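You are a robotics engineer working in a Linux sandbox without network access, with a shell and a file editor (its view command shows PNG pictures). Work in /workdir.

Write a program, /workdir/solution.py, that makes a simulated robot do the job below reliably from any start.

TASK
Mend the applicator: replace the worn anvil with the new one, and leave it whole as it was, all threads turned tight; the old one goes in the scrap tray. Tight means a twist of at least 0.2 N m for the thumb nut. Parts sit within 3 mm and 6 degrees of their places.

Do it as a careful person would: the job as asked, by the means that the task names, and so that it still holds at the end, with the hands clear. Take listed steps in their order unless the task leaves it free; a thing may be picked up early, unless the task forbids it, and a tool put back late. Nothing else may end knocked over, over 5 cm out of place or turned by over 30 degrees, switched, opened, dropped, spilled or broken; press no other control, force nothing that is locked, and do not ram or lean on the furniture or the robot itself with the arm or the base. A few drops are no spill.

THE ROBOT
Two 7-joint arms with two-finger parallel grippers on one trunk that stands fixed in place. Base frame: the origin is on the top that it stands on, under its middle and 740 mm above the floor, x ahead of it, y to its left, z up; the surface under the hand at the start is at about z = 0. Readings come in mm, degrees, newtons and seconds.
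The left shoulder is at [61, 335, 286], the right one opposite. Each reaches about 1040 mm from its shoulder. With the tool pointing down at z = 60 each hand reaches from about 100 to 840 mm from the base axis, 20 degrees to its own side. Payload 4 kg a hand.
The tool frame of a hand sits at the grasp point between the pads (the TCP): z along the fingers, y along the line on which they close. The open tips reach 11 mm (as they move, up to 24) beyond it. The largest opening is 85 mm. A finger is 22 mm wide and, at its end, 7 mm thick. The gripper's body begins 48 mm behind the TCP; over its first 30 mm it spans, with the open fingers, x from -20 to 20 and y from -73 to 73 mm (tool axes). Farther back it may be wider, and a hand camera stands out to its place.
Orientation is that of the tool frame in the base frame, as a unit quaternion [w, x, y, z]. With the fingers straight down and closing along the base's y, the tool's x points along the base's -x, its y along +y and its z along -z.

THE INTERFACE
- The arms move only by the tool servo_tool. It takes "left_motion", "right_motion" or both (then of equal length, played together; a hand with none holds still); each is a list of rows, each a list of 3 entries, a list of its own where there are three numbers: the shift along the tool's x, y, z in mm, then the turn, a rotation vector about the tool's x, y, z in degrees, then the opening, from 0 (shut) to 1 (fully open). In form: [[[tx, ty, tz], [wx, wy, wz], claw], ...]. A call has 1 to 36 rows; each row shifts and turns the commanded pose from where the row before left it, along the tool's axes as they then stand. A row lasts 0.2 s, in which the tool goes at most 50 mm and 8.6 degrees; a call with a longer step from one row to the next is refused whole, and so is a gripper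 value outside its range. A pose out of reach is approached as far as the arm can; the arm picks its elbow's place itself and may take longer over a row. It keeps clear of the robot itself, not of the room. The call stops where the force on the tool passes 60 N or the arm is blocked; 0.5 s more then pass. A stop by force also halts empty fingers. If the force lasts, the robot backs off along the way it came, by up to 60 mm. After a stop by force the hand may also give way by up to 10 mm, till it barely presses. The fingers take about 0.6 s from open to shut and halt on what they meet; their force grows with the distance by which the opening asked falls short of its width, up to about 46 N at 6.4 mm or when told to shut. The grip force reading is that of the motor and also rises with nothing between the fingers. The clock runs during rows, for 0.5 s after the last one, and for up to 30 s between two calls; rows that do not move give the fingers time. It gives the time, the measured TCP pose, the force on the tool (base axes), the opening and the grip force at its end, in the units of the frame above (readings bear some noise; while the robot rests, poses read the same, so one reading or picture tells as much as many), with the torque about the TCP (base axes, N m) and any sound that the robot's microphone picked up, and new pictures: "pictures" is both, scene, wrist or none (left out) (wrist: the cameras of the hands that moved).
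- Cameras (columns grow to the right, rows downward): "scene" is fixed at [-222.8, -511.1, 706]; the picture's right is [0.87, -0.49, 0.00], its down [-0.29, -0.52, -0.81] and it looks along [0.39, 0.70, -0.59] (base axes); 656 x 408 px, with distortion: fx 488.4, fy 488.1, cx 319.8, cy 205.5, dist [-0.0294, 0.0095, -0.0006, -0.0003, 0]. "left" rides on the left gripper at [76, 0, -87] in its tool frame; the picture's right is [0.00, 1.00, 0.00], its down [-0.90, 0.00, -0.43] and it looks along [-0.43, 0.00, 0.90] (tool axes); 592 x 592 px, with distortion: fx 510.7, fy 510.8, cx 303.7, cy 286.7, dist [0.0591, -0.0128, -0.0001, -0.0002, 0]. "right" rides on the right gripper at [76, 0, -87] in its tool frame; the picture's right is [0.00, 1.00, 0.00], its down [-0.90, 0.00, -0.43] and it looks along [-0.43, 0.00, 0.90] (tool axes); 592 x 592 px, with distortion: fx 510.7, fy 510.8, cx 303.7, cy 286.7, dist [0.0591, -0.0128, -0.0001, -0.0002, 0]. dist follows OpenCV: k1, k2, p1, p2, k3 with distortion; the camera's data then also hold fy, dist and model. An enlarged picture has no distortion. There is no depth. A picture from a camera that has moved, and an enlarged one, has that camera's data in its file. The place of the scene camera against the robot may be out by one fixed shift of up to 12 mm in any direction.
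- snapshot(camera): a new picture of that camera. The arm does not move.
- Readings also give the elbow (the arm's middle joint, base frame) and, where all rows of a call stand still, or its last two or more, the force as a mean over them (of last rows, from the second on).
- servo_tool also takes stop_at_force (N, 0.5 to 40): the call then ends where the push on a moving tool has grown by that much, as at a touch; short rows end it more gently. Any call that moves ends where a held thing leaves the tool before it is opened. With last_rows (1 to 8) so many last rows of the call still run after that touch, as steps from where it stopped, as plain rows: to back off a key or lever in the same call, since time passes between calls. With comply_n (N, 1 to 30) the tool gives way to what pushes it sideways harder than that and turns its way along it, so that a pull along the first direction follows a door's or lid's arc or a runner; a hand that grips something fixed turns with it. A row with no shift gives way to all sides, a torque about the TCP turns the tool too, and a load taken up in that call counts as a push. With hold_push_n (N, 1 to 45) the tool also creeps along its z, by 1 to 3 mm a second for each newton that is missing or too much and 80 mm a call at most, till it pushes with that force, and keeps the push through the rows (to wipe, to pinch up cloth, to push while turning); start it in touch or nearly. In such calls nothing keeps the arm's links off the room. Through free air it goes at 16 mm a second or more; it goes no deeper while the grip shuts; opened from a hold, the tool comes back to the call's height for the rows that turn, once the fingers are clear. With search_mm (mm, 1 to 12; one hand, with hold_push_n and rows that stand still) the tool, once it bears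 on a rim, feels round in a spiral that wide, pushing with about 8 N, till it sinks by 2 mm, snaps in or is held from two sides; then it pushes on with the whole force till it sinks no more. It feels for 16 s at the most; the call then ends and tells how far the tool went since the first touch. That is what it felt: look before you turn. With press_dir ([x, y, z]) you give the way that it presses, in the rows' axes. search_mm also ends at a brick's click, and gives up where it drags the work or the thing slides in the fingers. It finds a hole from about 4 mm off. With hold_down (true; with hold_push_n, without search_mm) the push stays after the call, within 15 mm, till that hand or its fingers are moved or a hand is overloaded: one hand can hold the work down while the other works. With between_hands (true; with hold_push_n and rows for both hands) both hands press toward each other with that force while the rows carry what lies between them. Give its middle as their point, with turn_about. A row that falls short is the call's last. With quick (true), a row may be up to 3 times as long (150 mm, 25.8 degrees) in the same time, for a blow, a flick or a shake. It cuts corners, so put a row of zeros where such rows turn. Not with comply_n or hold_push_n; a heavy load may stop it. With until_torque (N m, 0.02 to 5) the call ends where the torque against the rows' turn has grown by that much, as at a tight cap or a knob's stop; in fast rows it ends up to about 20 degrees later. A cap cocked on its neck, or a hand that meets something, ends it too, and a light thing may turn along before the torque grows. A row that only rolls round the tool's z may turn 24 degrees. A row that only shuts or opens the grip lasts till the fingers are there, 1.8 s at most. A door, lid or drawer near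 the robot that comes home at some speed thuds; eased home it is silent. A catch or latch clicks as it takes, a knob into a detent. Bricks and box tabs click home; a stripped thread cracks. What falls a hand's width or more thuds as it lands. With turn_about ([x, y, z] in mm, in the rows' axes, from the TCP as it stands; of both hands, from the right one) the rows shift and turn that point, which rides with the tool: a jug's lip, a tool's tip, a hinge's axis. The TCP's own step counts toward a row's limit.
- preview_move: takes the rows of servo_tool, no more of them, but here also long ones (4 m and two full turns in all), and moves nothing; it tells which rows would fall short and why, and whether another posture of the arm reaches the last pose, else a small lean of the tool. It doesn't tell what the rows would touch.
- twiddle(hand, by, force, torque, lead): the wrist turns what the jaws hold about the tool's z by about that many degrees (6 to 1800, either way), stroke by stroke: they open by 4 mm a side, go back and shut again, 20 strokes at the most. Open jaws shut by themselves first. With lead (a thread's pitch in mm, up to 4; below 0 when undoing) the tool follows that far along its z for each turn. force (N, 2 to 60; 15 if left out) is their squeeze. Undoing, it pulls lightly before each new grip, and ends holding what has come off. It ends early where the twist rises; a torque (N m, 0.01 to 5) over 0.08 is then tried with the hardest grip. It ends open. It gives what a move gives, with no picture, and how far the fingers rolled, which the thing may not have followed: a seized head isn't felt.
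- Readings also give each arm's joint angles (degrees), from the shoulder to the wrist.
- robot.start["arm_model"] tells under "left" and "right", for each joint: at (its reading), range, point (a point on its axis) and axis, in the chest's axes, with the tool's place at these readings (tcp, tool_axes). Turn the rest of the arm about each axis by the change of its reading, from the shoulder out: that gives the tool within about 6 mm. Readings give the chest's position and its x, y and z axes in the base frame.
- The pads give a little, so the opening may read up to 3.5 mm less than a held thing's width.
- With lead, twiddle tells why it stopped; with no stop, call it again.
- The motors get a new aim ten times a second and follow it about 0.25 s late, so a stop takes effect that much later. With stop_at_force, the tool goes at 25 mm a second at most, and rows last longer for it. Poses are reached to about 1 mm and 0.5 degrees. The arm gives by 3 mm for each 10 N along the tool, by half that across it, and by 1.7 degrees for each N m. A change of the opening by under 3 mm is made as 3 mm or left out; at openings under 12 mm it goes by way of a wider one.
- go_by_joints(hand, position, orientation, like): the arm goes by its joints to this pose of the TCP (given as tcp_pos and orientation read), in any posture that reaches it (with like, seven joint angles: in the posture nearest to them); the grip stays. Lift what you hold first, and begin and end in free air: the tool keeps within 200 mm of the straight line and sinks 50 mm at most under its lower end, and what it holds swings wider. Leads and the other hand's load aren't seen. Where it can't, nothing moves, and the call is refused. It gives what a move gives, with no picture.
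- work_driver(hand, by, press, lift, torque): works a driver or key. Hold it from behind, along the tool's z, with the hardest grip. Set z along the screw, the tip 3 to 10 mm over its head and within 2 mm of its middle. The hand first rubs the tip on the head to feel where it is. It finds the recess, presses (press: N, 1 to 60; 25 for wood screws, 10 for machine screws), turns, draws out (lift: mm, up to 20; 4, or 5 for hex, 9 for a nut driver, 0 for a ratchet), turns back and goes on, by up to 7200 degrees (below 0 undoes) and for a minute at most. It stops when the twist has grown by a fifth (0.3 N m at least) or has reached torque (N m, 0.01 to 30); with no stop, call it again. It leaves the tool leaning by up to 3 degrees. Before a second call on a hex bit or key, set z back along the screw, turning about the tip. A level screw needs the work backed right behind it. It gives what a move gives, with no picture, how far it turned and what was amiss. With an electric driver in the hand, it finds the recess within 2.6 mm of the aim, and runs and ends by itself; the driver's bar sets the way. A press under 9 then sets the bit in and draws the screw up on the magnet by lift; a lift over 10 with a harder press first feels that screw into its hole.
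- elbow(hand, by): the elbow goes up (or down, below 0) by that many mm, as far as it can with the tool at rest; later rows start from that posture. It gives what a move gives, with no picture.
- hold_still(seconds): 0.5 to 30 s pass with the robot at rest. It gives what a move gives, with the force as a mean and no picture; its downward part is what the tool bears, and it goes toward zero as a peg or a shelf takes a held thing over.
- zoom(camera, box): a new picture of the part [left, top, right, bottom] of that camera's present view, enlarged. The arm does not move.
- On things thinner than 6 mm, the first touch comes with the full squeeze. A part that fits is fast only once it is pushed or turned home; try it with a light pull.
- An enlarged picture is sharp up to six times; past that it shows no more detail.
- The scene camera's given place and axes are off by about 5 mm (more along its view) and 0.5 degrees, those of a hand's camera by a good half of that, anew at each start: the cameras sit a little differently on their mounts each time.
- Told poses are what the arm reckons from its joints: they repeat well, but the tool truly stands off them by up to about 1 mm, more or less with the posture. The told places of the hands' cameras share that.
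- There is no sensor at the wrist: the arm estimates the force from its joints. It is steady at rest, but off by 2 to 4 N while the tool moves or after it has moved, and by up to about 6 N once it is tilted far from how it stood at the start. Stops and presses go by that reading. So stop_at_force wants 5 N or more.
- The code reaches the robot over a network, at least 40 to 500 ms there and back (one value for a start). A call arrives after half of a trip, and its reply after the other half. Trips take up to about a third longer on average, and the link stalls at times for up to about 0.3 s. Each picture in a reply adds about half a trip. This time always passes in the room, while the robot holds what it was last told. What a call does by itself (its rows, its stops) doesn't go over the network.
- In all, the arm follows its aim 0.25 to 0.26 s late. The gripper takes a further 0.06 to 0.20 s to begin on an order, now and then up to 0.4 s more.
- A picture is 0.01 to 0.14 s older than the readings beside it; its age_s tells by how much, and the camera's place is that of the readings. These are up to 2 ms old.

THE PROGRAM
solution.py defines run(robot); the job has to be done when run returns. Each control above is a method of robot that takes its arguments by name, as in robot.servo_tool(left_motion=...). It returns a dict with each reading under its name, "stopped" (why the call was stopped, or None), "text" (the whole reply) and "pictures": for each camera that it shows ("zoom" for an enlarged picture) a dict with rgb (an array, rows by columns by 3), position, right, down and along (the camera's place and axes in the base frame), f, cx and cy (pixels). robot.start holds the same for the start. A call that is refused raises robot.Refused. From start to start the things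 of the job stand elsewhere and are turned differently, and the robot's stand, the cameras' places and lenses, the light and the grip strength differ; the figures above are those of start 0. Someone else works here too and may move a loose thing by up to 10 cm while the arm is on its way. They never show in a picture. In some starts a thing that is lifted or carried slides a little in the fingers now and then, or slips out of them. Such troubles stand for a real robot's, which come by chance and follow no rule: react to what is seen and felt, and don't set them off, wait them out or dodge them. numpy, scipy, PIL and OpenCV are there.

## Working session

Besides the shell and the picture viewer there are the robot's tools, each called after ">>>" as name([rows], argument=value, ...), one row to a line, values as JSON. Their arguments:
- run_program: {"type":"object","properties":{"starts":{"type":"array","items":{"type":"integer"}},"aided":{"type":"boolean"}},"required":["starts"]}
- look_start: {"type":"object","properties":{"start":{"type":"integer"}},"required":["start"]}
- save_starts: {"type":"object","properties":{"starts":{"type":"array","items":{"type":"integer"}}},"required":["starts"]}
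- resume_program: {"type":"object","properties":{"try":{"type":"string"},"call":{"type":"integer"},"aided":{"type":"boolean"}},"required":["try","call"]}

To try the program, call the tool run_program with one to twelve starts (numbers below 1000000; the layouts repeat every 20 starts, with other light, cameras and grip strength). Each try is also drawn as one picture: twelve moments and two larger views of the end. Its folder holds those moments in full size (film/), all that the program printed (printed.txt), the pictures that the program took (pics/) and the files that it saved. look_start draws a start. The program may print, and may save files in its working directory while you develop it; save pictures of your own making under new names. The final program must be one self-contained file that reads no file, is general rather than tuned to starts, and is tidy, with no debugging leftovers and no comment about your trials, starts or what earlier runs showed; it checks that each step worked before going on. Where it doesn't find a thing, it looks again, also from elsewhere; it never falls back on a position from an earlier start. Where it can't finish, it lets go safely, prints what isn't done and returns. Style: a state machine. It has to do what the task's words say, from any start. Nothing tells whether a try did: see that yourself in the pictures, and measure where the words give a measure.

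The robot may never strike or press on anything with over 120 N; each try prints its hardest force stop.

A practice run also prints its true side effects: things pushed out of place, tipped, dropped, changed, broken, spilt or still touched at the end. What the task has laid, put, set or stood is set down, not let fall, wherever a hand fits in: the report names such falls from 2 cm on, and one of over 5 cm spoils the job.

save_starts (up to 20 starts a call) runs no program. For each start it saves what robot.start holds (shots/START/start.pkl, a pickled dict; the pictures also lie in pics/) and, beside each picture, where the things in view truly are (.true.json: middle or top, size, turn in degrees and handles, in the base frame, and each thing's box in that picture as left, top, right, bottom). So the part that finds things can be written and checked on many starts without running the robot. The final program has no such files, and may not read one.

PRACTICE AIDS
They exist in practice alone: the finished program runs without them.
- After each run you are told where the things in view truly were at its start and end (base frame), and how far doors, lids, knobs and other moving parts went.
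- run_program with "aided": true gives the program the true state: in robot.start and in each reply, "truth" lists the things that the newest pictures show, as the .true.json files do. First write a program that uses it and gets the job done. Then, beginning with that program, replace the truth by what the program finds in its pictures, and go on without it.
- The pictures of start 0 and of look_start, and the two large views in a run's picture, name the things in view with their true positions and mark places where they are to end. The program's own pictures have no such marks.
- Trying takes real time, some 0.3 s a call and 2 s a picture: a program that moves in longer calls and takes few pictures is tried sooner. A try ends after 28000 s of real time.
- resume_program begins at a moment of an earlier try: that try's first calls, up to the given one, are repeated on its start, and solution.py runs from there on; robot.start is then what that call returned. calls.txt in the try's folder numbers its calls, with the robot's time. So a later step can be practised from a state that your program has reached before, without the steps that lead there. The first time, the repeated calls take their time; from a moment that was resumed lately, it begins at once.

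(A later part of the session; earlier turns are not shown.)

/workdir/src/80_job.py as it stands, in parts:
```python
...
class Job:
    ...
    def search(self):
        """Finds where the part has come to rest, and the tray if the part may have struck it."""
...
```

>>> save_starts(starts=[460,461,462,463,464,465,466,467,468,469,470,471,472,473,474,475,476,477,478,479])

```text
shots/460: start.pkl, pics/000_scene.true.json, pics/000_right.true.json, pics/000_left.true.json
shots/461: start.pkl, pics/000_scene.true.json, pics/000_right.true.json, pics/000_left.true.json
shots/462: start.pkl, pics/000_scene.true.json, pics/000_right.true.json, pics/000_left.true.json
shots/463: start.pkl, pics/000_scene.true.json, pics/000_right.true.json, pics/000_left.true.json
shots/464: start.pkl, pics/000_scene.true.json, pics/000_right.true.json, pics/000_left.true.json
shots/465: start.pkl, pics/000_scene.true.json, pics/000_right.true.json, pics/000_left.true.json
shots/466: start.pkl, pics/000_scene.true.json, pics/000_right.true.json, pics/000_left.true.json
shots/467: start.pkl, pics/000_scene.true.json, pics/000_right.true.json, pics/000_left.true.json
shots/468: start.pkl, pics/000_scene.true.json, pics/000_right.true.json, pics/000_left.true.json
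shots/469: start.pkl, pics/000_scene.true.json, pics/000_right.true.json, pics/000_left.true.json
shots/470: start.pkl, pics/000_scene.true.json, pics/000_right.true.json, pics/000_left.true.json
shots/471: start.pkl, pics/000_scene.true.json, pics/000_right.true.json, pics/000_left.true.json
shots/472: start.pkl, pics/000_scene.true.json, pics/000_right.true.json, pics/000_left.true.json
shots/473: start.pkl, pics/000_scene.true.json, pics/000_right.true.json, pics/000_left.true.json
shots/474: start.pkl, pics/000_scene.true.json, pics/000_right.true.json, pics/000_left.true.json
shots/475: start.pkl, pics/000_scene.true.json, pics/000_right.true.json, pics/000_left.true.json
shots/476: start.pkl, pics/000_scene.true.json, pics/000_right.true.json, pics/000_left.true.json
shots/477: start.pkl, pics/000_scene.true.json, pics/000_right.true.json, pics/000_left.true.json
shots/478: start.pkl, pics/000_scene.true.json, pics/000_right.true.json, pics/000_left.true.json
shots/479: start.pkl, pics/000_scene.true.json, pics/000_right.true.json, pics/000_left.true.json
```

>>> save_starts(starts=[480,481,482,483,484,485,486,487,488,489,490,491,492,493,494,495,496,497,498,499])

```text
shots/480: start.pkl, pics/000_scene.true.json, pics/000_right.true.json, pics/000_left.true.json
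shots/481: start.pkl, pics/000_scene.true.json, pics/000_right.true.json, pics/000_left.true.json
shots/482: start.pkl, pics/000_scene.true.json, pics/000_right.true.json, pics/000_left.true.json
shots/483: start.pkl, pics/000_scene.true.json, pics/000_right.true.json, pics/000_left.true.json
shots/484: start.pkl, pics/000_scene.true.json, pics/000_right.true.json, pics/000_left.true.json
shots/485: start.pkl, pics/000_scene.true.json, pics/000_right.true.json, pics/000_left.true.json
shots/486: start.pkl, pics/000_scene.true.json, pics/000_right.true.json, pics/000_left.true.json
shots/487: start.pkl, pics/000_scene.true.json, pics/000_right.true.json, pics/000_left.true.json
shots/488: start.pkl, pics/000_scene.true.json, pics/000_right.true.json, pics/000_left.true.json
shots/489: start.pkl, pics/000_scene.true.json, pics/000_right.true.json, pics/000_left.true.json
shots/490: start.pkl, pics/000_scene.true.json, pics/000_right.true.json, pics/000_left.true.json
shots/491: start.pkl, pics/000_scene.true.json, pics/000_right.true.json, pics/000_left.true.json
shots/492: start.pkl, pics/000_scene.true.json, pics/000_right.true.json, pics/000_left.true.json
shots/493: start.pkl, pics/000_scene.true.json, pics/000_right.true.json, pics/000_left.true.json
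shots/494: start.pkl, pics/000_scene.true.json, pics/000_right.true.json, pics/000_left.true.json
shots/495: start.pkl, pics/000_scene.true.json, pics/000_right.true.json, pics/000_left.true.json
shots/496: start.pkl, pics/000_scene.true.json, pics/000_right.true.json, pics/000_left.true.json
shots/497: start.pkl, pics/000_scene.true.json, pics/000_right.true.json, pics/000_left.true.json
shots/498: start.pkl, pics/000_scene.true.json, pics/000_right.true.json, pics/000_left.true.json
shots/499: start.pkl, pics/000_scene.true.json, pics/000_right.true.json, pics/000_left.true.json
```

```bash
cd /workdir; export OMP_NUM_THREADS=1; cat > dev/k6.py <<'EOF'
# camera extremes over all start pictures: cast, brightness, clipping, grain, sharpness
import glob,cv2,numpy as np,re
np.set_printoptions(suppress=True,linewidth=150,precision=2)
for cam in ('right','left'):
    seen={}
    for f in sorted(glob.glob(f'/workdir/runs/*/pics/000_{cam}.png'))+sorted(glob.glob(f'/workdir/shots/*/pics/*{cam}.png')):
        seen.setdefault(int(re.search(r'(?:start|shots/)(\d+)',f)[1]),f)
    rows=[]
    for s,f in sorted(seen.items()):
        im=cv2.imread(f)[...,::-1].astype(np.float32); p=im[-120:-20,np.r_[2:22,-22:-2]]; m=(((p+14)**2.4).mean((0,1)))**(1/2.4); g=im[...,1]
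        b=cv2.GaussianBlur(g,(0,0),2); grain=np.median(np.abs(g-b)[b>45])*1.48 if (b>45).any() else 0
        gr=lambda s:np.hypot(*np.gradient(cv2.GaussianBlur(g,(0,0),s))); top=gr(2.5)>np.percentile(gr(2.5),99)
        rows.append((s,np.log(m[0]/m[1]),np.log(m[2]/m[1]),np.percentile(p[...,1],85),np.median(g),(im>=250).any(2).mean(),grain,np.percentile(gr(.7)[top],90)/np.percentile(gr(2.5)[top],90)))
    R=np.array(rows); print('==',cam,len(R),'median',np.median(R,0)[1:])
    for name,key in dict(cast=-np.hypot(*(R[:,1:3]-np.median(R[:,1:3],0)).T),orange=R[:,2]-R[:,1],bright=-R[:,3],dark=R[:,3],darkmed=R[:,4],clip=-R[:,5],grain=-R[:,6],blur=R[:,7]).items():
        col=dict(cast=1,orange=1,bright=3,dark=3,darkmed=4,clip=5,grain=6,blur=7)[name]; print(f'{name:8s}',' '.join(f'{int(r[0])}:{r[col]:.2f}' for r in R[np.argsort(key)][:9]))
EOF
python dev/k6.py
```

```text
== right 345 median [ 0.03 -0.   43.   91.    0.    1.85  2.47]
cast     204:-0.98 445:-0.11 369:0.15 325:0.13 338:-0.10 118:0.11 39:-0.04 470:-0.06 375:-0.04
orange   369:0.15 325:0.13 118:0.11 365:0.09 377:0.07 349:0.11 407:0.08 90:0.07 496:0.08
bright   15:110.00 204:101.00 147:101.00 93:96.00 496:94.00 464:94.00 3:91.00 9:88.00 384:87.15
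dark     353:12.00 494:13.00 426:13.00 313:14.00 455:15.00 323:15.00 320:15.00 495:15.00 442:15.00
darkmed  426:44.00 407:48.00 206:52.00 307:52.00 97:54.00 106:54.00 393:55.00 327:57.00 87:58.00
clip     204:0.62 93:0.27 39:0.14 15:0.11 427:0.04 333:0.00 453:0.00 439:0.00 305:0.00
grain    59:3.98 483:3.96 399:3.92 113:3.86 54:3.85 373:3.73 403:3.70 133:3.67 15:3.66
blur     467:1.91 422:1.93 426:1.94 204:1.96 355:1.97 327:1.98 164:1.99 441:1.99 449:2.00
== left 345 median [ 0.02 -0.01 46.   90.    0.    1.58  2.46]
cast     54:-0.50 372:-0.14 84:-0.12 349:0.12 421:-0.11 113:-0.08 332:0.08 83:-0.08 348:-0.08
orange   349:0.12 332:0.08 383:0.12 169:0.11 90:0.09 450:0.08 69:0.08 60:0.08 207:0.07
bright   3:123.00 496:120.15 93:118.00 73:108.00 48:107.00 43:106.00 413:104.00 302:104.00 136:102.00
dark     433:14.00 64:15.00 114:15.00 206:15.00 497:16.00 26:16.00 36:16.00 33:17.00 38:17.00
darkmed  47:50.00 487:57.00 203:59.00 407:60.00 87:62.00 370:63.00 37:64.00 162:65.00 486:65.00
clip     358:0.11 93:0.03 54:0.01 406:0.00 427:0.00 126:0.00 489:0.00 169:0.00 496:0.00
grain    418:3.97 478:3.73 444:3.57 469:3.40 449:3.35 336:3.25 169:3.24 384:3.13 42:3.03
blur     397:1.96 203:1.97 390:1.98 103:1.98 405:1.99 360:1.99 400:2.03 378:2.05 456:2.05
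```

```bash
cd /workdir; export OMP_NUM_THREADS=1; sed -n '/^def light_of/,/^class View/p' src/20_pictures.py; awk 'length>100{print FILENAME": "FNR}' src/*.py; python dev/mk.py 99; wc -l solution.py; rm -rf /tmp/src_v25; cp -r src /tmp/src_v25; cp solution.py /tmp/solution_v25.py; md5sum solution.py
```

```text
def light_of(level):
    """The light that a pixel's level stands for, by the sRGB curve."""
    return np.where(level < 10.3, level / 3294.6, ((level + 14.025) / 269.025) ** 2.4)


def level_of(light):
    return np.where(light < 0.00313, light * 3294.6, 269.025 * light ** (1 / 2.4) - 14.025)


class Camera:
    """What is learnt of the hand camera: its error of place, its colour cast and its gain.
    The cast shows on the grey fingers, which fill the lower corners of a whole picture."""

    def __init__(self, rgb):
        self.error, self.gain = Pose(), np.full(3, 1 / 90, np.float32)
        grey = light_of(rgb[-120:-20, np.r_[2:22, -22:-2]] + 0.1).mean((0, 1))
        self.levels = np.float32(level_of(light_of(np.arange(256.0))[:, None] * grey[1] / grey))

    def develop(self, rgb):
        """Takes the cast out. A red or blue that is clipped is made up from the other two, for in
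        all that is bright here (bench, steel and paper) green lies about midway between them."""
        level = self.levels[rgb, np.arange(3)]
        green = level[..., 1:2]
        made_up = green * np.minimum(0.95 * green / (level[..., ::-1] + 1), 1.3)
        return np.where(rgb > 248, np.maximum(level, made_up), level)

    def balance(self, views):
        """Sets the gain so that the blue bench top has its known colour."""
        rgb = np.vstack([view.raw[::4, ::4].reshape(-1, 3) for view in views])
        blue = (rgb[:, 2] > 1.2 * rgb[:, 0]) & (rgb[:, 2] > 1.05 * rgb[:, 1]) & (rgb[:, 1] > 40)
        if blue.mean() > 0.02:
            self.gain = BENCH_RGB / np.median(rgb[blue], 0)


class View:
2011 solution.py
ccbab959fc4b43acf64cfc4ba6683067  solution.py
```

>>> run_program(starts=[204,426,407,353,427,496,483,399,467,369,445,494])

```text
start 204: the program ran to its end; ended at 1011 s after 595 calls; force stops 0; side effects: none; picture: runs/040_start204/film.png
truly, at the start (base frame, mm): new anvil middle [122.0, 26.0, 22.0], turned -82.0 degrees; anvil keeper middle [168.0, 200.0, 45.0], turned -90.0 degrees; terminal guide middle [168.0, 200.0, 54.0], turned -90.0 degrees; applicator ram middle [197.0, 200.0, 92.0], turned -90.0 degrees; thumb nut middle [168.0, 254.0, 68.0], turned -90.0 degrees; thumb nut middle [168.0, 146.0, 68.0], turned -90.0 degrees; worn anvil middle [168.0, 200.0, 50.0], turned -90.0 degrees; scrap tray top [170.0, -120.0, 6.0], turned -90.0 degrees; leaflet middle [445.0, 296.0, 133.0], turned -95.0 degrees; applicator frame middle [190.0, 200.0, 53.0], turned -90.0 degrees; scrap tray middle [170.0, -120.0, 20.0], turned -90.0 degrees
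truly, at the end (base frame, mm): new anvil middle [168.0, 200.0, 50.0], turned -91.0 degrees; anvil keeper middle [168.0, 200.0, 45.0], turned -91.0 degrees; terminal guide middle [168.0, 199.0, 54.0], turned -90.0 degrees; applicator ram middle [197.0, 200.0, 92.0], turned -90.0 degrees; thumb nut middle [168.0, 254.0, 68.0], turned -43.0 degrees; thumb nut middle [168.0, 146.0, 68.0], turned -91.0 degrees; worn anvil middle [170.0, -120.0, 28.0], turned 90.0 degrees; scrap tray top [170.0, -120.0, 6.0], turned -90.0 degrees; applicator frame middle [190.0, 200.0, 53.0], turned -90.0 degrees; scrap tray middle [170.0, -120.0, 20.0], turned -90.0 degrees; leaflet middle [445.0, 296.0, 133.0], turned -95.0 degrees
Done: the new anvil is in, both nuts are tight and the worn anvil is in the scrap tray.

start 426: the program ran to its end; ended at 1394 s after 861 calls; force stops 0; side effects: none; picture: runs/040_start426/film.png
truly, at the start (base frame, mm): new anvil middle [107.0, 6.0, 22.0], turned 17.0 degrees; anvil keeper middle [118.0, 150.0, 45.0], turned -90.0 degrees; terminal guide middle [118.0, 150.0, 54.0], turned -90.0 degrees; applicator ram middle [147.0, 150.0, 92.0], turned -90.0 degrees; thumb nut middle [118.0, 204.0, 68.0], turned -90.0 degrees; thumb nut middle [118.0, 96.0, 68.0], turned -90.0 degrees; worn anvil middle [118.0, 150.0, 50.0], turned -90.0 degrees; scrap tray top [120.0, -170.0, 6.0], turned -90.0 degrees; leaflet middle [444.0, 212.0, 133.0], turned -99.0 degrees
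truly, at the end (base frame, mm): new anvil middle [118.0, 150.0, 50.0], turned 90.0 degrees; anvil keeper middle [118.0, 150.0, 45.0], turned -90.0 degrees; terminal guide middle [118.0, 150.0, 54.0], turned -90.0 degrees; applicator ram middle [147.0, 150.0, 92.0], turned -90.0 degrees; thumb nut middle [118.0, 204.0, 68.0], turned -108.0 degrees; thumb nut middle [118.0, 96.0, 68.0], turned -88.0 degrees; worn anvil middle [121.0, -144.0, 28.0], turned 150.0 degrees; scrap tray top [120.0, -170.0, 6.0], turned -90.0 degrees; applicator frame middle [140.0, 150.0, 53.0], turned -90.0 degrees; leaflet middle [444.0, 212.0, 133.0], turned -99.0 degrees; scrap tray middle [120.0, -170.0, 20.0], turned -90.0 degrees
carry: stopped in row 6 (right hand): the held thing left the tool; the commanded pose is now the measured one
carry: stopped in row 6 (right hand): the held thing left the tool; the commanded pose is now the measured one
carry: stopped in row 7 (right hand): the held thing left the tool; the commanded pose is now the measured one
take: the fingers met something on their way to the guide
Done: the new anvil is in, both nuts are tight and the worn anvil is in the scrap tray.

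start 407: the program ran to its end; ended at 1271 s after 698 calls; force stops 0; side effects: none; picture: runs/040_start407/film.png
truly, at the start (base frame, mm): new anvil middle [114.0, -35.0, 22.0], turned -109.0 degrees; anvil keeper middle [68.0, 150.0, 45.0], turned -90.0 degrees; terminal guide middle [68.0, 150.0, 54.0], turned -90.0 degrees; applicator ram middle [97.0, 150.0, 92.0], turned -90.0 degrees; thumb nut middle [68.0, 204.0, 68.0], turned -90.0 degrees; thumb nut middle [68.0, 96.0, 68.0], turned -90.0 degrees; worn anvil middle [68.0, 150.0, 50.0], turned -90.0 degrees; scrap tray top [70.0, -170.0, 6.0], turned -90.0 degrees; leaflet middle [332.0, 264.0, 133.0], turned -76.0 degrees
truly, at the end (base frame, mm): new anvil middle [68.0, 151.0, 50.0], turned 91.0 degrees; anvil keeper middle [68.0, 151.0, 45.0], turned -90.0 degrees; terminal guide middle [68.0, 150.0, 54.0], turned -90.0 degrees; applicator ram middle [97.0, 151.0, 92.0], turned -90.0 degrees; thumb nut middle [68.0, 204.0, 68.0], turned -59.0 degrees; thumb nut middle [68.0, 96.0, 68.0], turned -57.0 degrees; worn anvil middle [70.0, -157.0, 28.0], turned 150.0 degrees; scrap tray top [70.0, -170.0, 6.0], turned -90.0 degrees; applicator frame middle [90.0, 150.0, 53.0], turned -90.0 degrees; leaflet middle [332.0, 264.0, 133.0], turned -76.0 degrees; scrap tray middle [70.0, -170.0, 20.0], turned -90.0 degrees
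Done: the new anvil is in, both nuts are tight and the worn anvil is in the scrap tray.

start 353: the program ran to its end; ended at 1233 s after 672 calls; force stops 0; side effects: none; picture: runs/040_start353/film.png
truly, at the start (base frame, mm): new anvil middle [38.0, 177.0, 22.0], turned 73.0 degrees; anvil keeper middle [118.0, 150.0, 45.0], turned -90.0 degrees; terminal guide middle [118.0, 150.0, 54.0], turned -90.0 degrees; applicator ram middle [147.0, 150.0, 92.0], turned -90.0 degrees; thumb nut middle [118.0, 204.0, 68.0], turned -90.0 degrees; thumb nut middle [118.0, 96.0, 68.0], turned -90.0 degrees; worn anvil middle [118.0, 150.0, 50.0], turned -90.0 degrees; scrap tray top [120.0, -170.0, 6.0], turned -90.0 degrees; leaflet middle [390.0, 65.0, 133.0], turned -104.0 degrees; applicator frame middle [140.0, 150.0, 53.0], turned -90.0 degrees; scrap tray middle [120.0, -170.0, 20.0], turned -90.0 degrees
truly, at the end (base frame, mm): new anvil middle [118.0, 150.0, 50.0], turned 90.0 degrees; anvil keeper middle [118.0, 150.0, 45.0], turned -90.0 degrees; terminal guide middle [118.0, 150.0, 54.0], turned -90.0 degrees; applicator ram middle [147.0, 150.0, 92.0], turned -90.0 degrees; thumb nut middle [118.0, 204.0, 68.0], turned -108.0 degrees; thumb nut middle [118.0, 96.0, 68.0], turned -61.0 degrees; worn anvil middle [120.0, -172.0, 28.0], turned 135.0 degrees; scrap tray top [120.0, -170.0, 6.0], turned -90.0 degrees; leaflet middle [390.0, 65.0, 133.0], turned -104.0 degrees; applicator frame middle [140.0, 150.0, 53.0], turned -90.0 degrees; scrap tray middle [120.0, -170.0, 20.0], turned -90.0 degrees
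carry: stopped in row 3 (right hand): the held thing left the tool; the commanded pose is now the measured one
Done: the new anvil is in, both nuts are tight and the worn anvil is in the scrap tray.

start 427: the program ran to its end; ended at 1219 s after 686 calls; force stops 0; side effects: none; picture: runs/040_start427/film.png
truly, at the start (base frame, mm): new anvil middle [114.0, -35.0, 22.0], turned -109.0 degrees; anvil keeper middle [68.0, 150.0, 45.0], turned -90.0 degrees; terminal guide middle [68.0, 150.0, 54.0], turned -90.0 degrees; applicator ram middle [97.0, 150.0, 92.0], turned -90.0 degrees; thumb nut middle [68.0, 204.0, 68.0], turned -90.0 degrees; thumb nut middle [68.0, 96.0, 68.0], turned -90.0 degrees; worn anvil middle [68.0, 150.0, 50.0], turned -90.0 degrees; scrap tray top [70.0, -170.0, 6.0], turned -90.0 degrees; leaflet middle [332.0, 264.0, 133.0], turned -76.0 degrees; applicator frame middle [90.0, 150.0, 53.0], turned -90.0 degrees
truly, at the end (base frame, mm): new anvil middle [68.0, 150.0, 50.0], turned 90.0 degrees; anvil keeper middle [68.0, 150.0, 45.0], turned -90.0 degrees; terminal guide middle [67.0, 150.0, 54.0], turned -90.0 degrees; applicator ram middle [97.0, 150.0, 92.0], turned -90.0 degrees; thumb nut middle [68.0, 204.0, 68.0], turned -57.0 degrees; thumb nut middle [68.0, 96.0, 68.0], turned -55.0 degrees; worn anvil middle [70.0, -157.0, 28.0], turned 150.0 degrees; scrap tray top [70.0, -170.0, 6.0], turned -90.0 degrees; applicator frame middle [90.0, 150.0, 53.0], turned -90.0 degrees; leaflet middle [332.0, 264.0, 133.0], turned -76.0 degrees; scrap tray middle [70.0, -170.0, 20.0], turned -90.0 degrees
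approach: the keeper is not where it was
Done: the new anvil is in, both nuts are tight and the worn anvil is in the scrap tray.

start 496: the program ran to its end; ended at 1251 s after 674 calls; force stops 0; side effects: none; picture: runs/040_start496/film.png
truly, at the start (base frame, mm): new anvil middle [128.0, -3.0, 22.0], turned 9.0 degrees; anvil keeper middle [168.0, 150.0, 45.0], turned -90.0 degrees; terminal guide middle [168.0, 150.0, 54.0], turned -90.0 degrees; applicator ram middle [197.0, 150.0, 92.0], turned -90.0 degrees; thumb nut middle [168.0, 204.0, 68.0], turned -90.0 degrees; thumb nut middle [168.0, 96.0, 68.0], turned -90.0 degrees; worn anvil middle [168.0, 150.0, 50.0], turned -90.0 degrees; scrap tray top [170.0, -170.0, 6.0], turned -90.0 degrees; leaflet middle [452.0, 204.0, 133.0], turned -83.0 degrees; applicator frame middle [190.0, 150.0, 53.0], turned -90.0 degrees; scrap tray middle [170.0, -170.0, 20.0], turned -90.0 degrees
truly, at the end (base frame, mm): new anvil middle [168.0, 150.0, 50.0], turned -90.0 degrees; anvil keeper middle [168.0, 151.0, 45.0], turned -90.0 degrees; terminal guide middle [167.0, 150.0, 54.0], turned -90.0 degrees; applicator ram middle [197.0, 150.0, 92.0], turned -90.0 degrees; thumb nut middle [168.0, 204.0, 68.0], turned -92.0 degrees; thumb nut middle [168.0, 96.0, 68.0], turned -102.0 degrees; worn anvil middle [169.0, -136.0, 28.0], turned 166.0 degrees; scrap tray top [170.0, -170.0, 6.0], turned -90.0 degrees; applicator frame middle [190.0, 150.0, 53.0], turned -90.0 degrees; leaflet middle [452.0, 204.0, 133.0], turned -83.0 degrees; scrap tray middle [170.0, -170.0, 20.0], turned -90.0 degrees
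carry: stopped in row 5 (right hand): the held thing left the tool; the commanded pose is now the measured one
Done: the new anvil is in, both nuts are tight and the worn anvil is in the scrap tray.

start 483: the program ran to its end; ended at 1376 s after 760 calls; force stops 0; side effects: none; picture: runs/040_start483/film.png
truly, at the start (base frame, mm): new anvil middle [98.0, -27.0, 22.0], turned -104.0 degrees; anvil keeper middle [118.0, 150.0, 45.0], turned -90.0 degrees; terminal guide middle [118.0, 150.0, 54.0], turned -90.0 degrees; applicator ram middle [147.0, 150.0, 92.0], turned -90.0 degrees; thumb nut middle [118.0, 204.0, 68.0], turned -90.0 degrees; thumb nut middle [118.0, 96.0, 68.0], turned -90.0 degrees; worn anvil middle [118.0, 150.0, 50.0], turned -90.0 degrees; scrap tray top [120.0, -170.0, 6.0], turned -90.0 degrees; leaflet middle [348.0, 21.0, 133.0], turned -97.0 degrees; applicator frame middle [140.0, 150.0, 53.0], turned -90.0 degrees
truly, at the end (base frame, mm): new anvil middle [118.0, 150.0, 50.0], turned -90.0 degrees; anvil keeper middle [118.0, 150.0, 45.0], turned -90.0 degrees; terminal guide middle [118.0, 150.0, 54.0], turned -90.0 degrees; applicator ram middle [147.0, 150.0, 92.0], turned -90.0 degrees; thumb nut middle [118.0, 204.0, 68.0], turned -102.0 degrees; thumb nut middle [118.0, 96.0, 68.0], turned -94.0 degrees; worn anvil middle [120.0, -144.0, 28.0], turned 150.0 degrees; scrap tray top [120.0, -170.0, 6.0], turned -90.0 degrees; leaflet middle [348.0, 21.0, 133.0], turned -97.0 degrees; applicator frame middle [140.0, 150.0, 53.0], turned -90.0 degrees; scrap tray middle [120.0, -170.0, 20.0], turned -90.0 degrees
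carry: stopped in row 3 (right hand): the held thing left the tool; the commanded pose is now the measured one
insert: the ram has turned in the fingers
Done: the new anvil is in, both nuts are tight and the worn anvil is in the scrap tray.

start 399: the program ran to its end; ended at 1160 s after 601 calls; force stops 0; side effects: none; picture: runs/040_start399/film.png
truly, at the start (base frame, mm): new anvil middle [52.0, 112.0, 22.0], turned -76.0 degrees; anvil keeper middle [168.0, 200.0, 45.0], turned -90.0 degrees; terminal guide middle [168.0, 200.0, 54.0], turned -90.0 degrees; applicator ram middle [197.0, 200.0, 92.0], turned -90.0 degrees; thumb nut middle [168.0, 254.0, 68.0], turned -90.0 degrees; thumb nut middle [168.0, 146.0, 68.0], turned -90.0 degrees; worn anvil middle [168.0, 200.0, 50.0], turned -90.0 degrees; scrap tray top [170.0, -120.0, 6.0], turned -90.0 degrees; leaflet middle [384.0, 86.0, 133.0], turned -94.0 degrees; applicator frame middle [190.0, 200.0, 53.0], turned -90.0 degrees; scrap tray middle [170.0, -120.0, 20.0], turned -90.0 degrees
truly, at the end (base frame, mm): new anvil middle [168.0, 200.0, 50.0], turned -90.0 degrees; anvil keeper middle [168.0, 200.0, 45.0], turned -90.0 degrees; terminal guide middle [167.0, 200.0, 54.0], turned -90.0 degrees; applicator ram middle [197.0, 200.0, 92.0], turned -90.0 degrees; thumb nut middle [168.0, 254.0, 68.0], turned -42.0 degrees; thumb nut middle [168.0, 146.0, 68.0], turned -91.0 degrees; worn anvil middle [171.0, -120.0, 28.0], turned 90.0 degrees; scrap tray top [170.0, -120.0, 6.0], turned -90.0 degrees; leaflet middle [384.0, 86.0, 133.0], turned -94.0 degrees; applicator frame middle [190.0, 200.0, 53.0], turned -90.0 degrees; scrap tray middle [170.0, -120.0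, 20.0], turned -90.0 degrees
Done: the new anvil is in, both nuts are tight and the worn anvil is in the scrap tray.

start 467: the program ran to its end; ended at 1299 s after 767 calls; force stops 0; side effects: none; picture: runs/040_start467/film.png
truly, at the start (base frame, mm): new anvil middle [114.0, -35.0, 22.0], turned -109.0 degrees; anvil keeper middle [68.0, 150.0, 45.0], turned -90.0 degrees; terminal guide middle [68.0, 150.0, 54.0], turned -90.0 degrees; applicator ram middle [97.0, 150.0, 92.0], turned -90.0 degrees; thumb nut middle [68.0, 204.0, 68.0], turned -90.0 degrees; thumb nut middle [68.0, 96.0, 68.0], turned -90.0 degrees; worn anvil middle [68.0, 150.0, 50.0], turned -90.0 degrees; scrap tray top [70.0, -170.0, 6.0], turned -90.0 degrees; leaflet middle [332.0, 264.0, 133.0], turned -76.0 degrees
truly, at the end (base frame, mm): new anvil middle [68.0, 150.0, 50.0], turned 90.0 degrees; anvil keeper middle [67.0, 150.0, 45.0], turned -90.0 degrees; terminal guide middle [67.0, 151.0, 54.0], turned -90.0 degrees; applicator ram middle [97.0, 150.0, 92.0], turned -90.0 degrees; thumb nut middle [68.0, 204.0, 68.0], turned -57.0 degrees; thumb nut middle [68.0, 96.0, 68.0], turned -57.0 degrees; worn anvil middle [70.0, -157.0, 28.0], turned 150.0 degrees; scrap tray top [70.0, -170.0, 6.0], turned -90.0 degrees; applicator frame middle [90.0, 150.0, 53.0], turned -90.0 degrees; leaflet middle [332.0, 264.0, 133.0], turned -76.0 degrees; scrap tray middle [70.0, -170.0, 20.0], turned -90.0 degrees
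lift: stopped in row 6 (right hand): the held thing left the tool; the commanded pose is now the measured one
carry: stopped in row 9 (right hand): the held thing left the tool; the commanded pose is now the measured one
Done: the new anvil is in, both nuts are tight and the worn anvil is in the scrap tray.

start 369: the program ran to its end; ended at 1097 s after 617 calls; force stops 0; side effects: none; picture: runs/040_start369/film.png
truly, at the start (base frame, mm): new anvil middle [62.0, 157.0, 22.0], turned -43.0 degrees; anvil keeper middle [168.0, 200.0, 45.0], turned -90.0 degrees; terminal guide middle [168.0, 200.0, 54.0], turned -90.0 degrees; applicator ram middle [197.0, 200.0, 92.0], turned -90.0 degrees; thumb nut middle [168.0, 254.0, 68.0], turned -90.0 degrees; thumb nut middle [168.0, 146.0, 68.0], turned -90.0 degrees; worn anvil middle [168.0, 200.0, 50.0], turned -90.0 degrees; scrap tray top [170.0, -120.0, 6.0], turned -90.0 degrees; leaflet middle [494.0, 332.0, 133.0], turned -98.0 degrees
truly, at the end (base frame, mm): new anvil middle [168.0, 200.0, 50.0], turned 90.0 degrees; anvil keeper middle [168.0, 200.0, 45.0], turned -90.0 degrees; terminal guide middle [167.0, 200.0, 54.0], turned -90.0 degrees; applicator ram middle [197.0, 200.0, 92.0], turned -90.0 degrees; thumb nut middle [168.0, 254.0, 68.0], turned -43.0 degrees; thumb nut middle [168.0, 146.0, 68.0], turned -92.0 degrees; worn anvil middle [170.0, -119.0, 28.0], turned 90.0 degrees; scrap tray top [170.0, -120.0, 6.0], turned -90.0 degrees; applicator frame middle [190.0, 200.0, 53.0], turned -90.0 degrees; scrap tray middle [170.0, -120.0, 20.0], turned -90.0 degrees
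lift: stopped in row 6 (right hand): the held thing left the tool; the commanded pose is now the measured one
Done: the new anvil is in, both nuts are tight and the worn anvil is in the scrap tray.

start 445: the program ran to its end; ended at 1106 s after 590 calls; force stops 0; side effects: none; picture: runs/040_start445/film.png
truly, at the start (base frame, mm): new anvil middle [12.0, 255.0, 22.0], turned -69.0 degrees; anvil keeper middle [168.0, 200.0, 45.0], turned -90.0 degrees; terminal guide middle [168.0, 200.0, 54.0], turned -90.0 degrees; applicator ram middle [197.0, 200.0, 92.0], turned -90.0 degrees; thumb nut middle [168.0, 254.0, 68.0], turned -90.0 degrees; thumb nut middle [168.0, 146.0, 68.0], turned -90.0 degrees; worn anvil middle [168.0, 200.0, 50.0], turned -90.0 degrees; scrap tray top [170.0, -120.0, 6.0], turned -90.0 degrees; leaflet middle [436.0, 186.0, 133.0], turned -101.0 degrees; applicator frame middle [190.0, 200.0, 53.0], turned -90.0 degrees
truly, at the end (base frame, mm): new anvil middle [168.0, 200.0, 50.0], turned -90.0 degrees; anvil keeper middle [168.0, 201.0, 45.0], turned -90.0 degrees; terminal guide middle [168.0, 200.0, 54.0], turned -90.0 degrees; applicator ram middle [197.0, 200.0, 92.0], turned -90.0 degrees; thumb nut middle [168.0, 254.0, 68.0], turned -32.0 degrees; thumb nut middle [168.0, 146.0, 68.0], turned -90.0 degrees; worn anvil middle [171.0, -120.0, 28.0], turned 90.0 degrees; scrap tray top [170.0, -120.0, 6.0], turned -90.0 degrees; applicator frame middle [190.0, 200.0, 53.0], turned -90.0 degrees; leaflet middle [436.0, 186.0, 133.0], turned -101.0 degrees; scrap tray middle [170.0, -120.0, 20.0], turned -90.0 degrees
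Done: the new anvil is in, both nuts are tight and the worn anvil is in the scrap tray.

start 494: the program ran to its end; ended at 1010 s after 591 calls; force stops 0; side effects: none; picture: runs/040_start494/film.png
truly, at the start (base frame, mm): new anvil middle [40.0, 240.0, 22.0], turned -27.0 degrees; anvil keeper middle [168.0, 200.0, 45.0], turned -90.0 degrees; terminal guide middle [168.0, 200.0, 54.0], turned -90.0 degrees; applicator ram middle [197.0, 200.0, 92.0], turned -90.0 degrees; thumb nut middle [168.0, 254.0, 68.0], turned -90.0 degrees; thumb nut middle [168.0, 146.0, 68.0], turned -90.0 degrees; worn anvil middle [168.0, 200.0, 50.0], turned -90.0 degrees; scrap tray top [170.0, -120.0, 6.0], turned -90.0 degrees; leaflet middle [432.0, 70.0, 133.0], turned -77.0 degrees; applicator frame middle [190.0, 200.0, 53.0], turned -90.0 degrees; scrap tray middle [170.0, -120.0, 20.0], turned -90.0 degrees
truly, at the end (base frame, mm): new anvil middle [168.0, 200.0, 50.0], turned -90.0 degrees; anvil keeper middle [168.0, 200.0, 45.0], turned -90.0 degrees; terminal guide middle [168.0, 201.0, 54.0], turned -91.0 degrees; applicator ram middle [197.0, 200.0, 92.0], turned -90.0 degrees; thumb nut middle [168.0, 254.0, 68.0], turned -31.0 degrees; thumb nut middle [168.0, 146.0, 68.0], turned -90.0 degrees; worn anvil middle [170.0, -120.0, 28.0], turned 90.0 degrees; scrap tray top [170.0, -120.0, 6.0], turned -90.0 degrees; leaflet middle [432.0, 70.0, 133.0], turned -77.0 degrees; applicator frame middle [190.0, 200.0, 53.0], turned -90.0 degrees; scrap tray middle [170.0, -120.0, 20.0], turned -90.0 degrees
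Done: the new anvil is in, both nuts are tight and the worn anvil is in the scrap tray.
```

View /workdir/runs/040_start426/film.png

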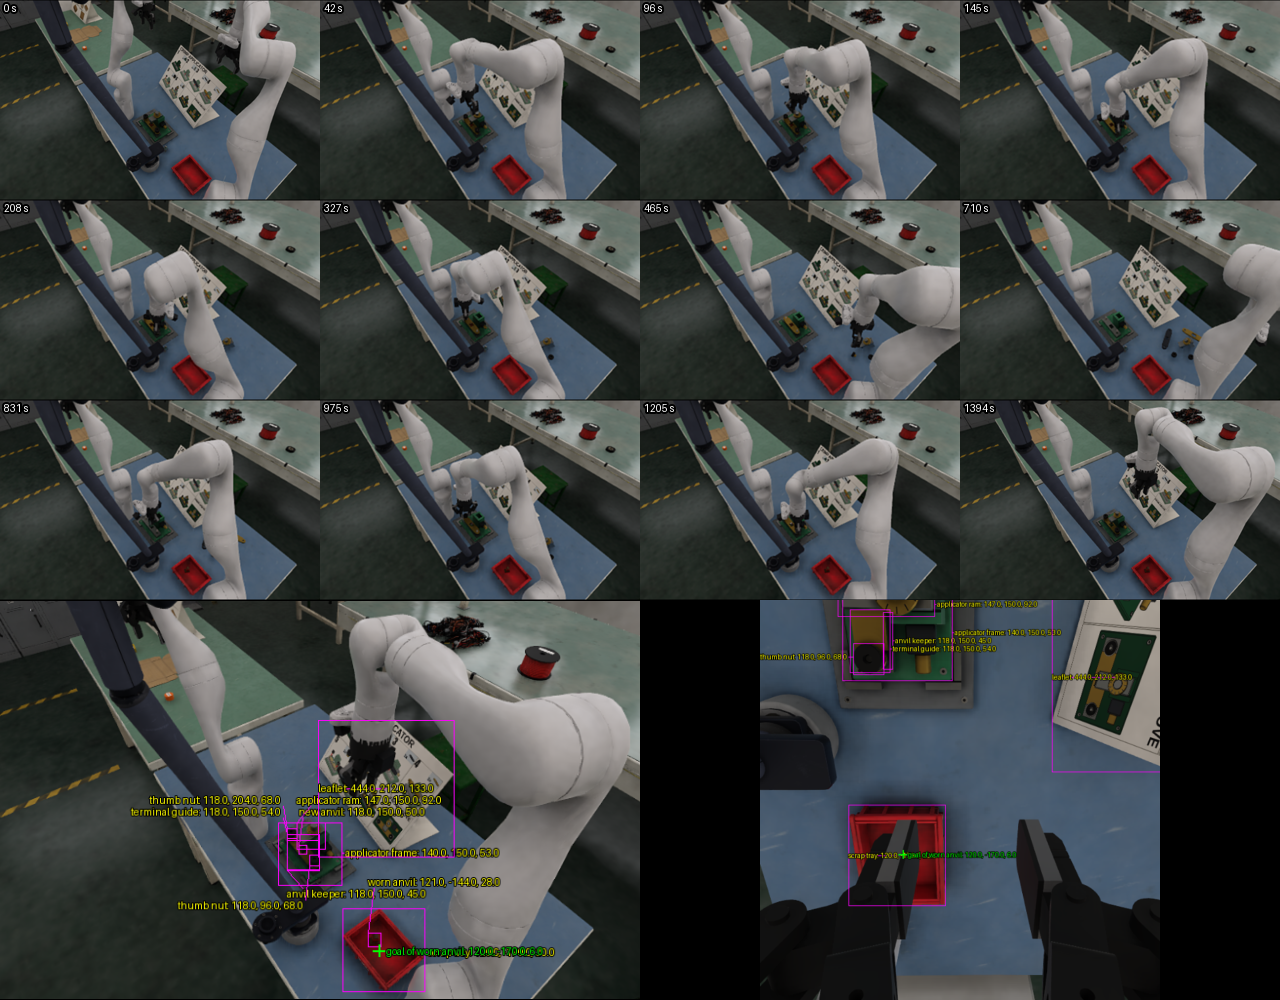

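```bash
cd /workdir; md5sum solution.py runs/040_start426/solution.py; cat runs/040_start426/printed.txt
```

```text
ccbab959fc4b43acf64cfc4ba6683067  solution.py
ccbab959fc4b43acf64cfc4ba6683067  runs/040_start426/solution.py
carry: stopped in row 6 (right hand): the held thing left the tool; the commanded pose is now the measured one
carry: stopped in row 6 (right hand): the held thing left the tool; the commanded pose is now the measured one
carry: stopped in row 7 (right hand): the held thing left the tool; the commanded pose is now the measured one
take: the fingers met something on their way to the guide
Done: the new anvil is in, both nuts are tight and the worn anvil is in the scrap tray.
```

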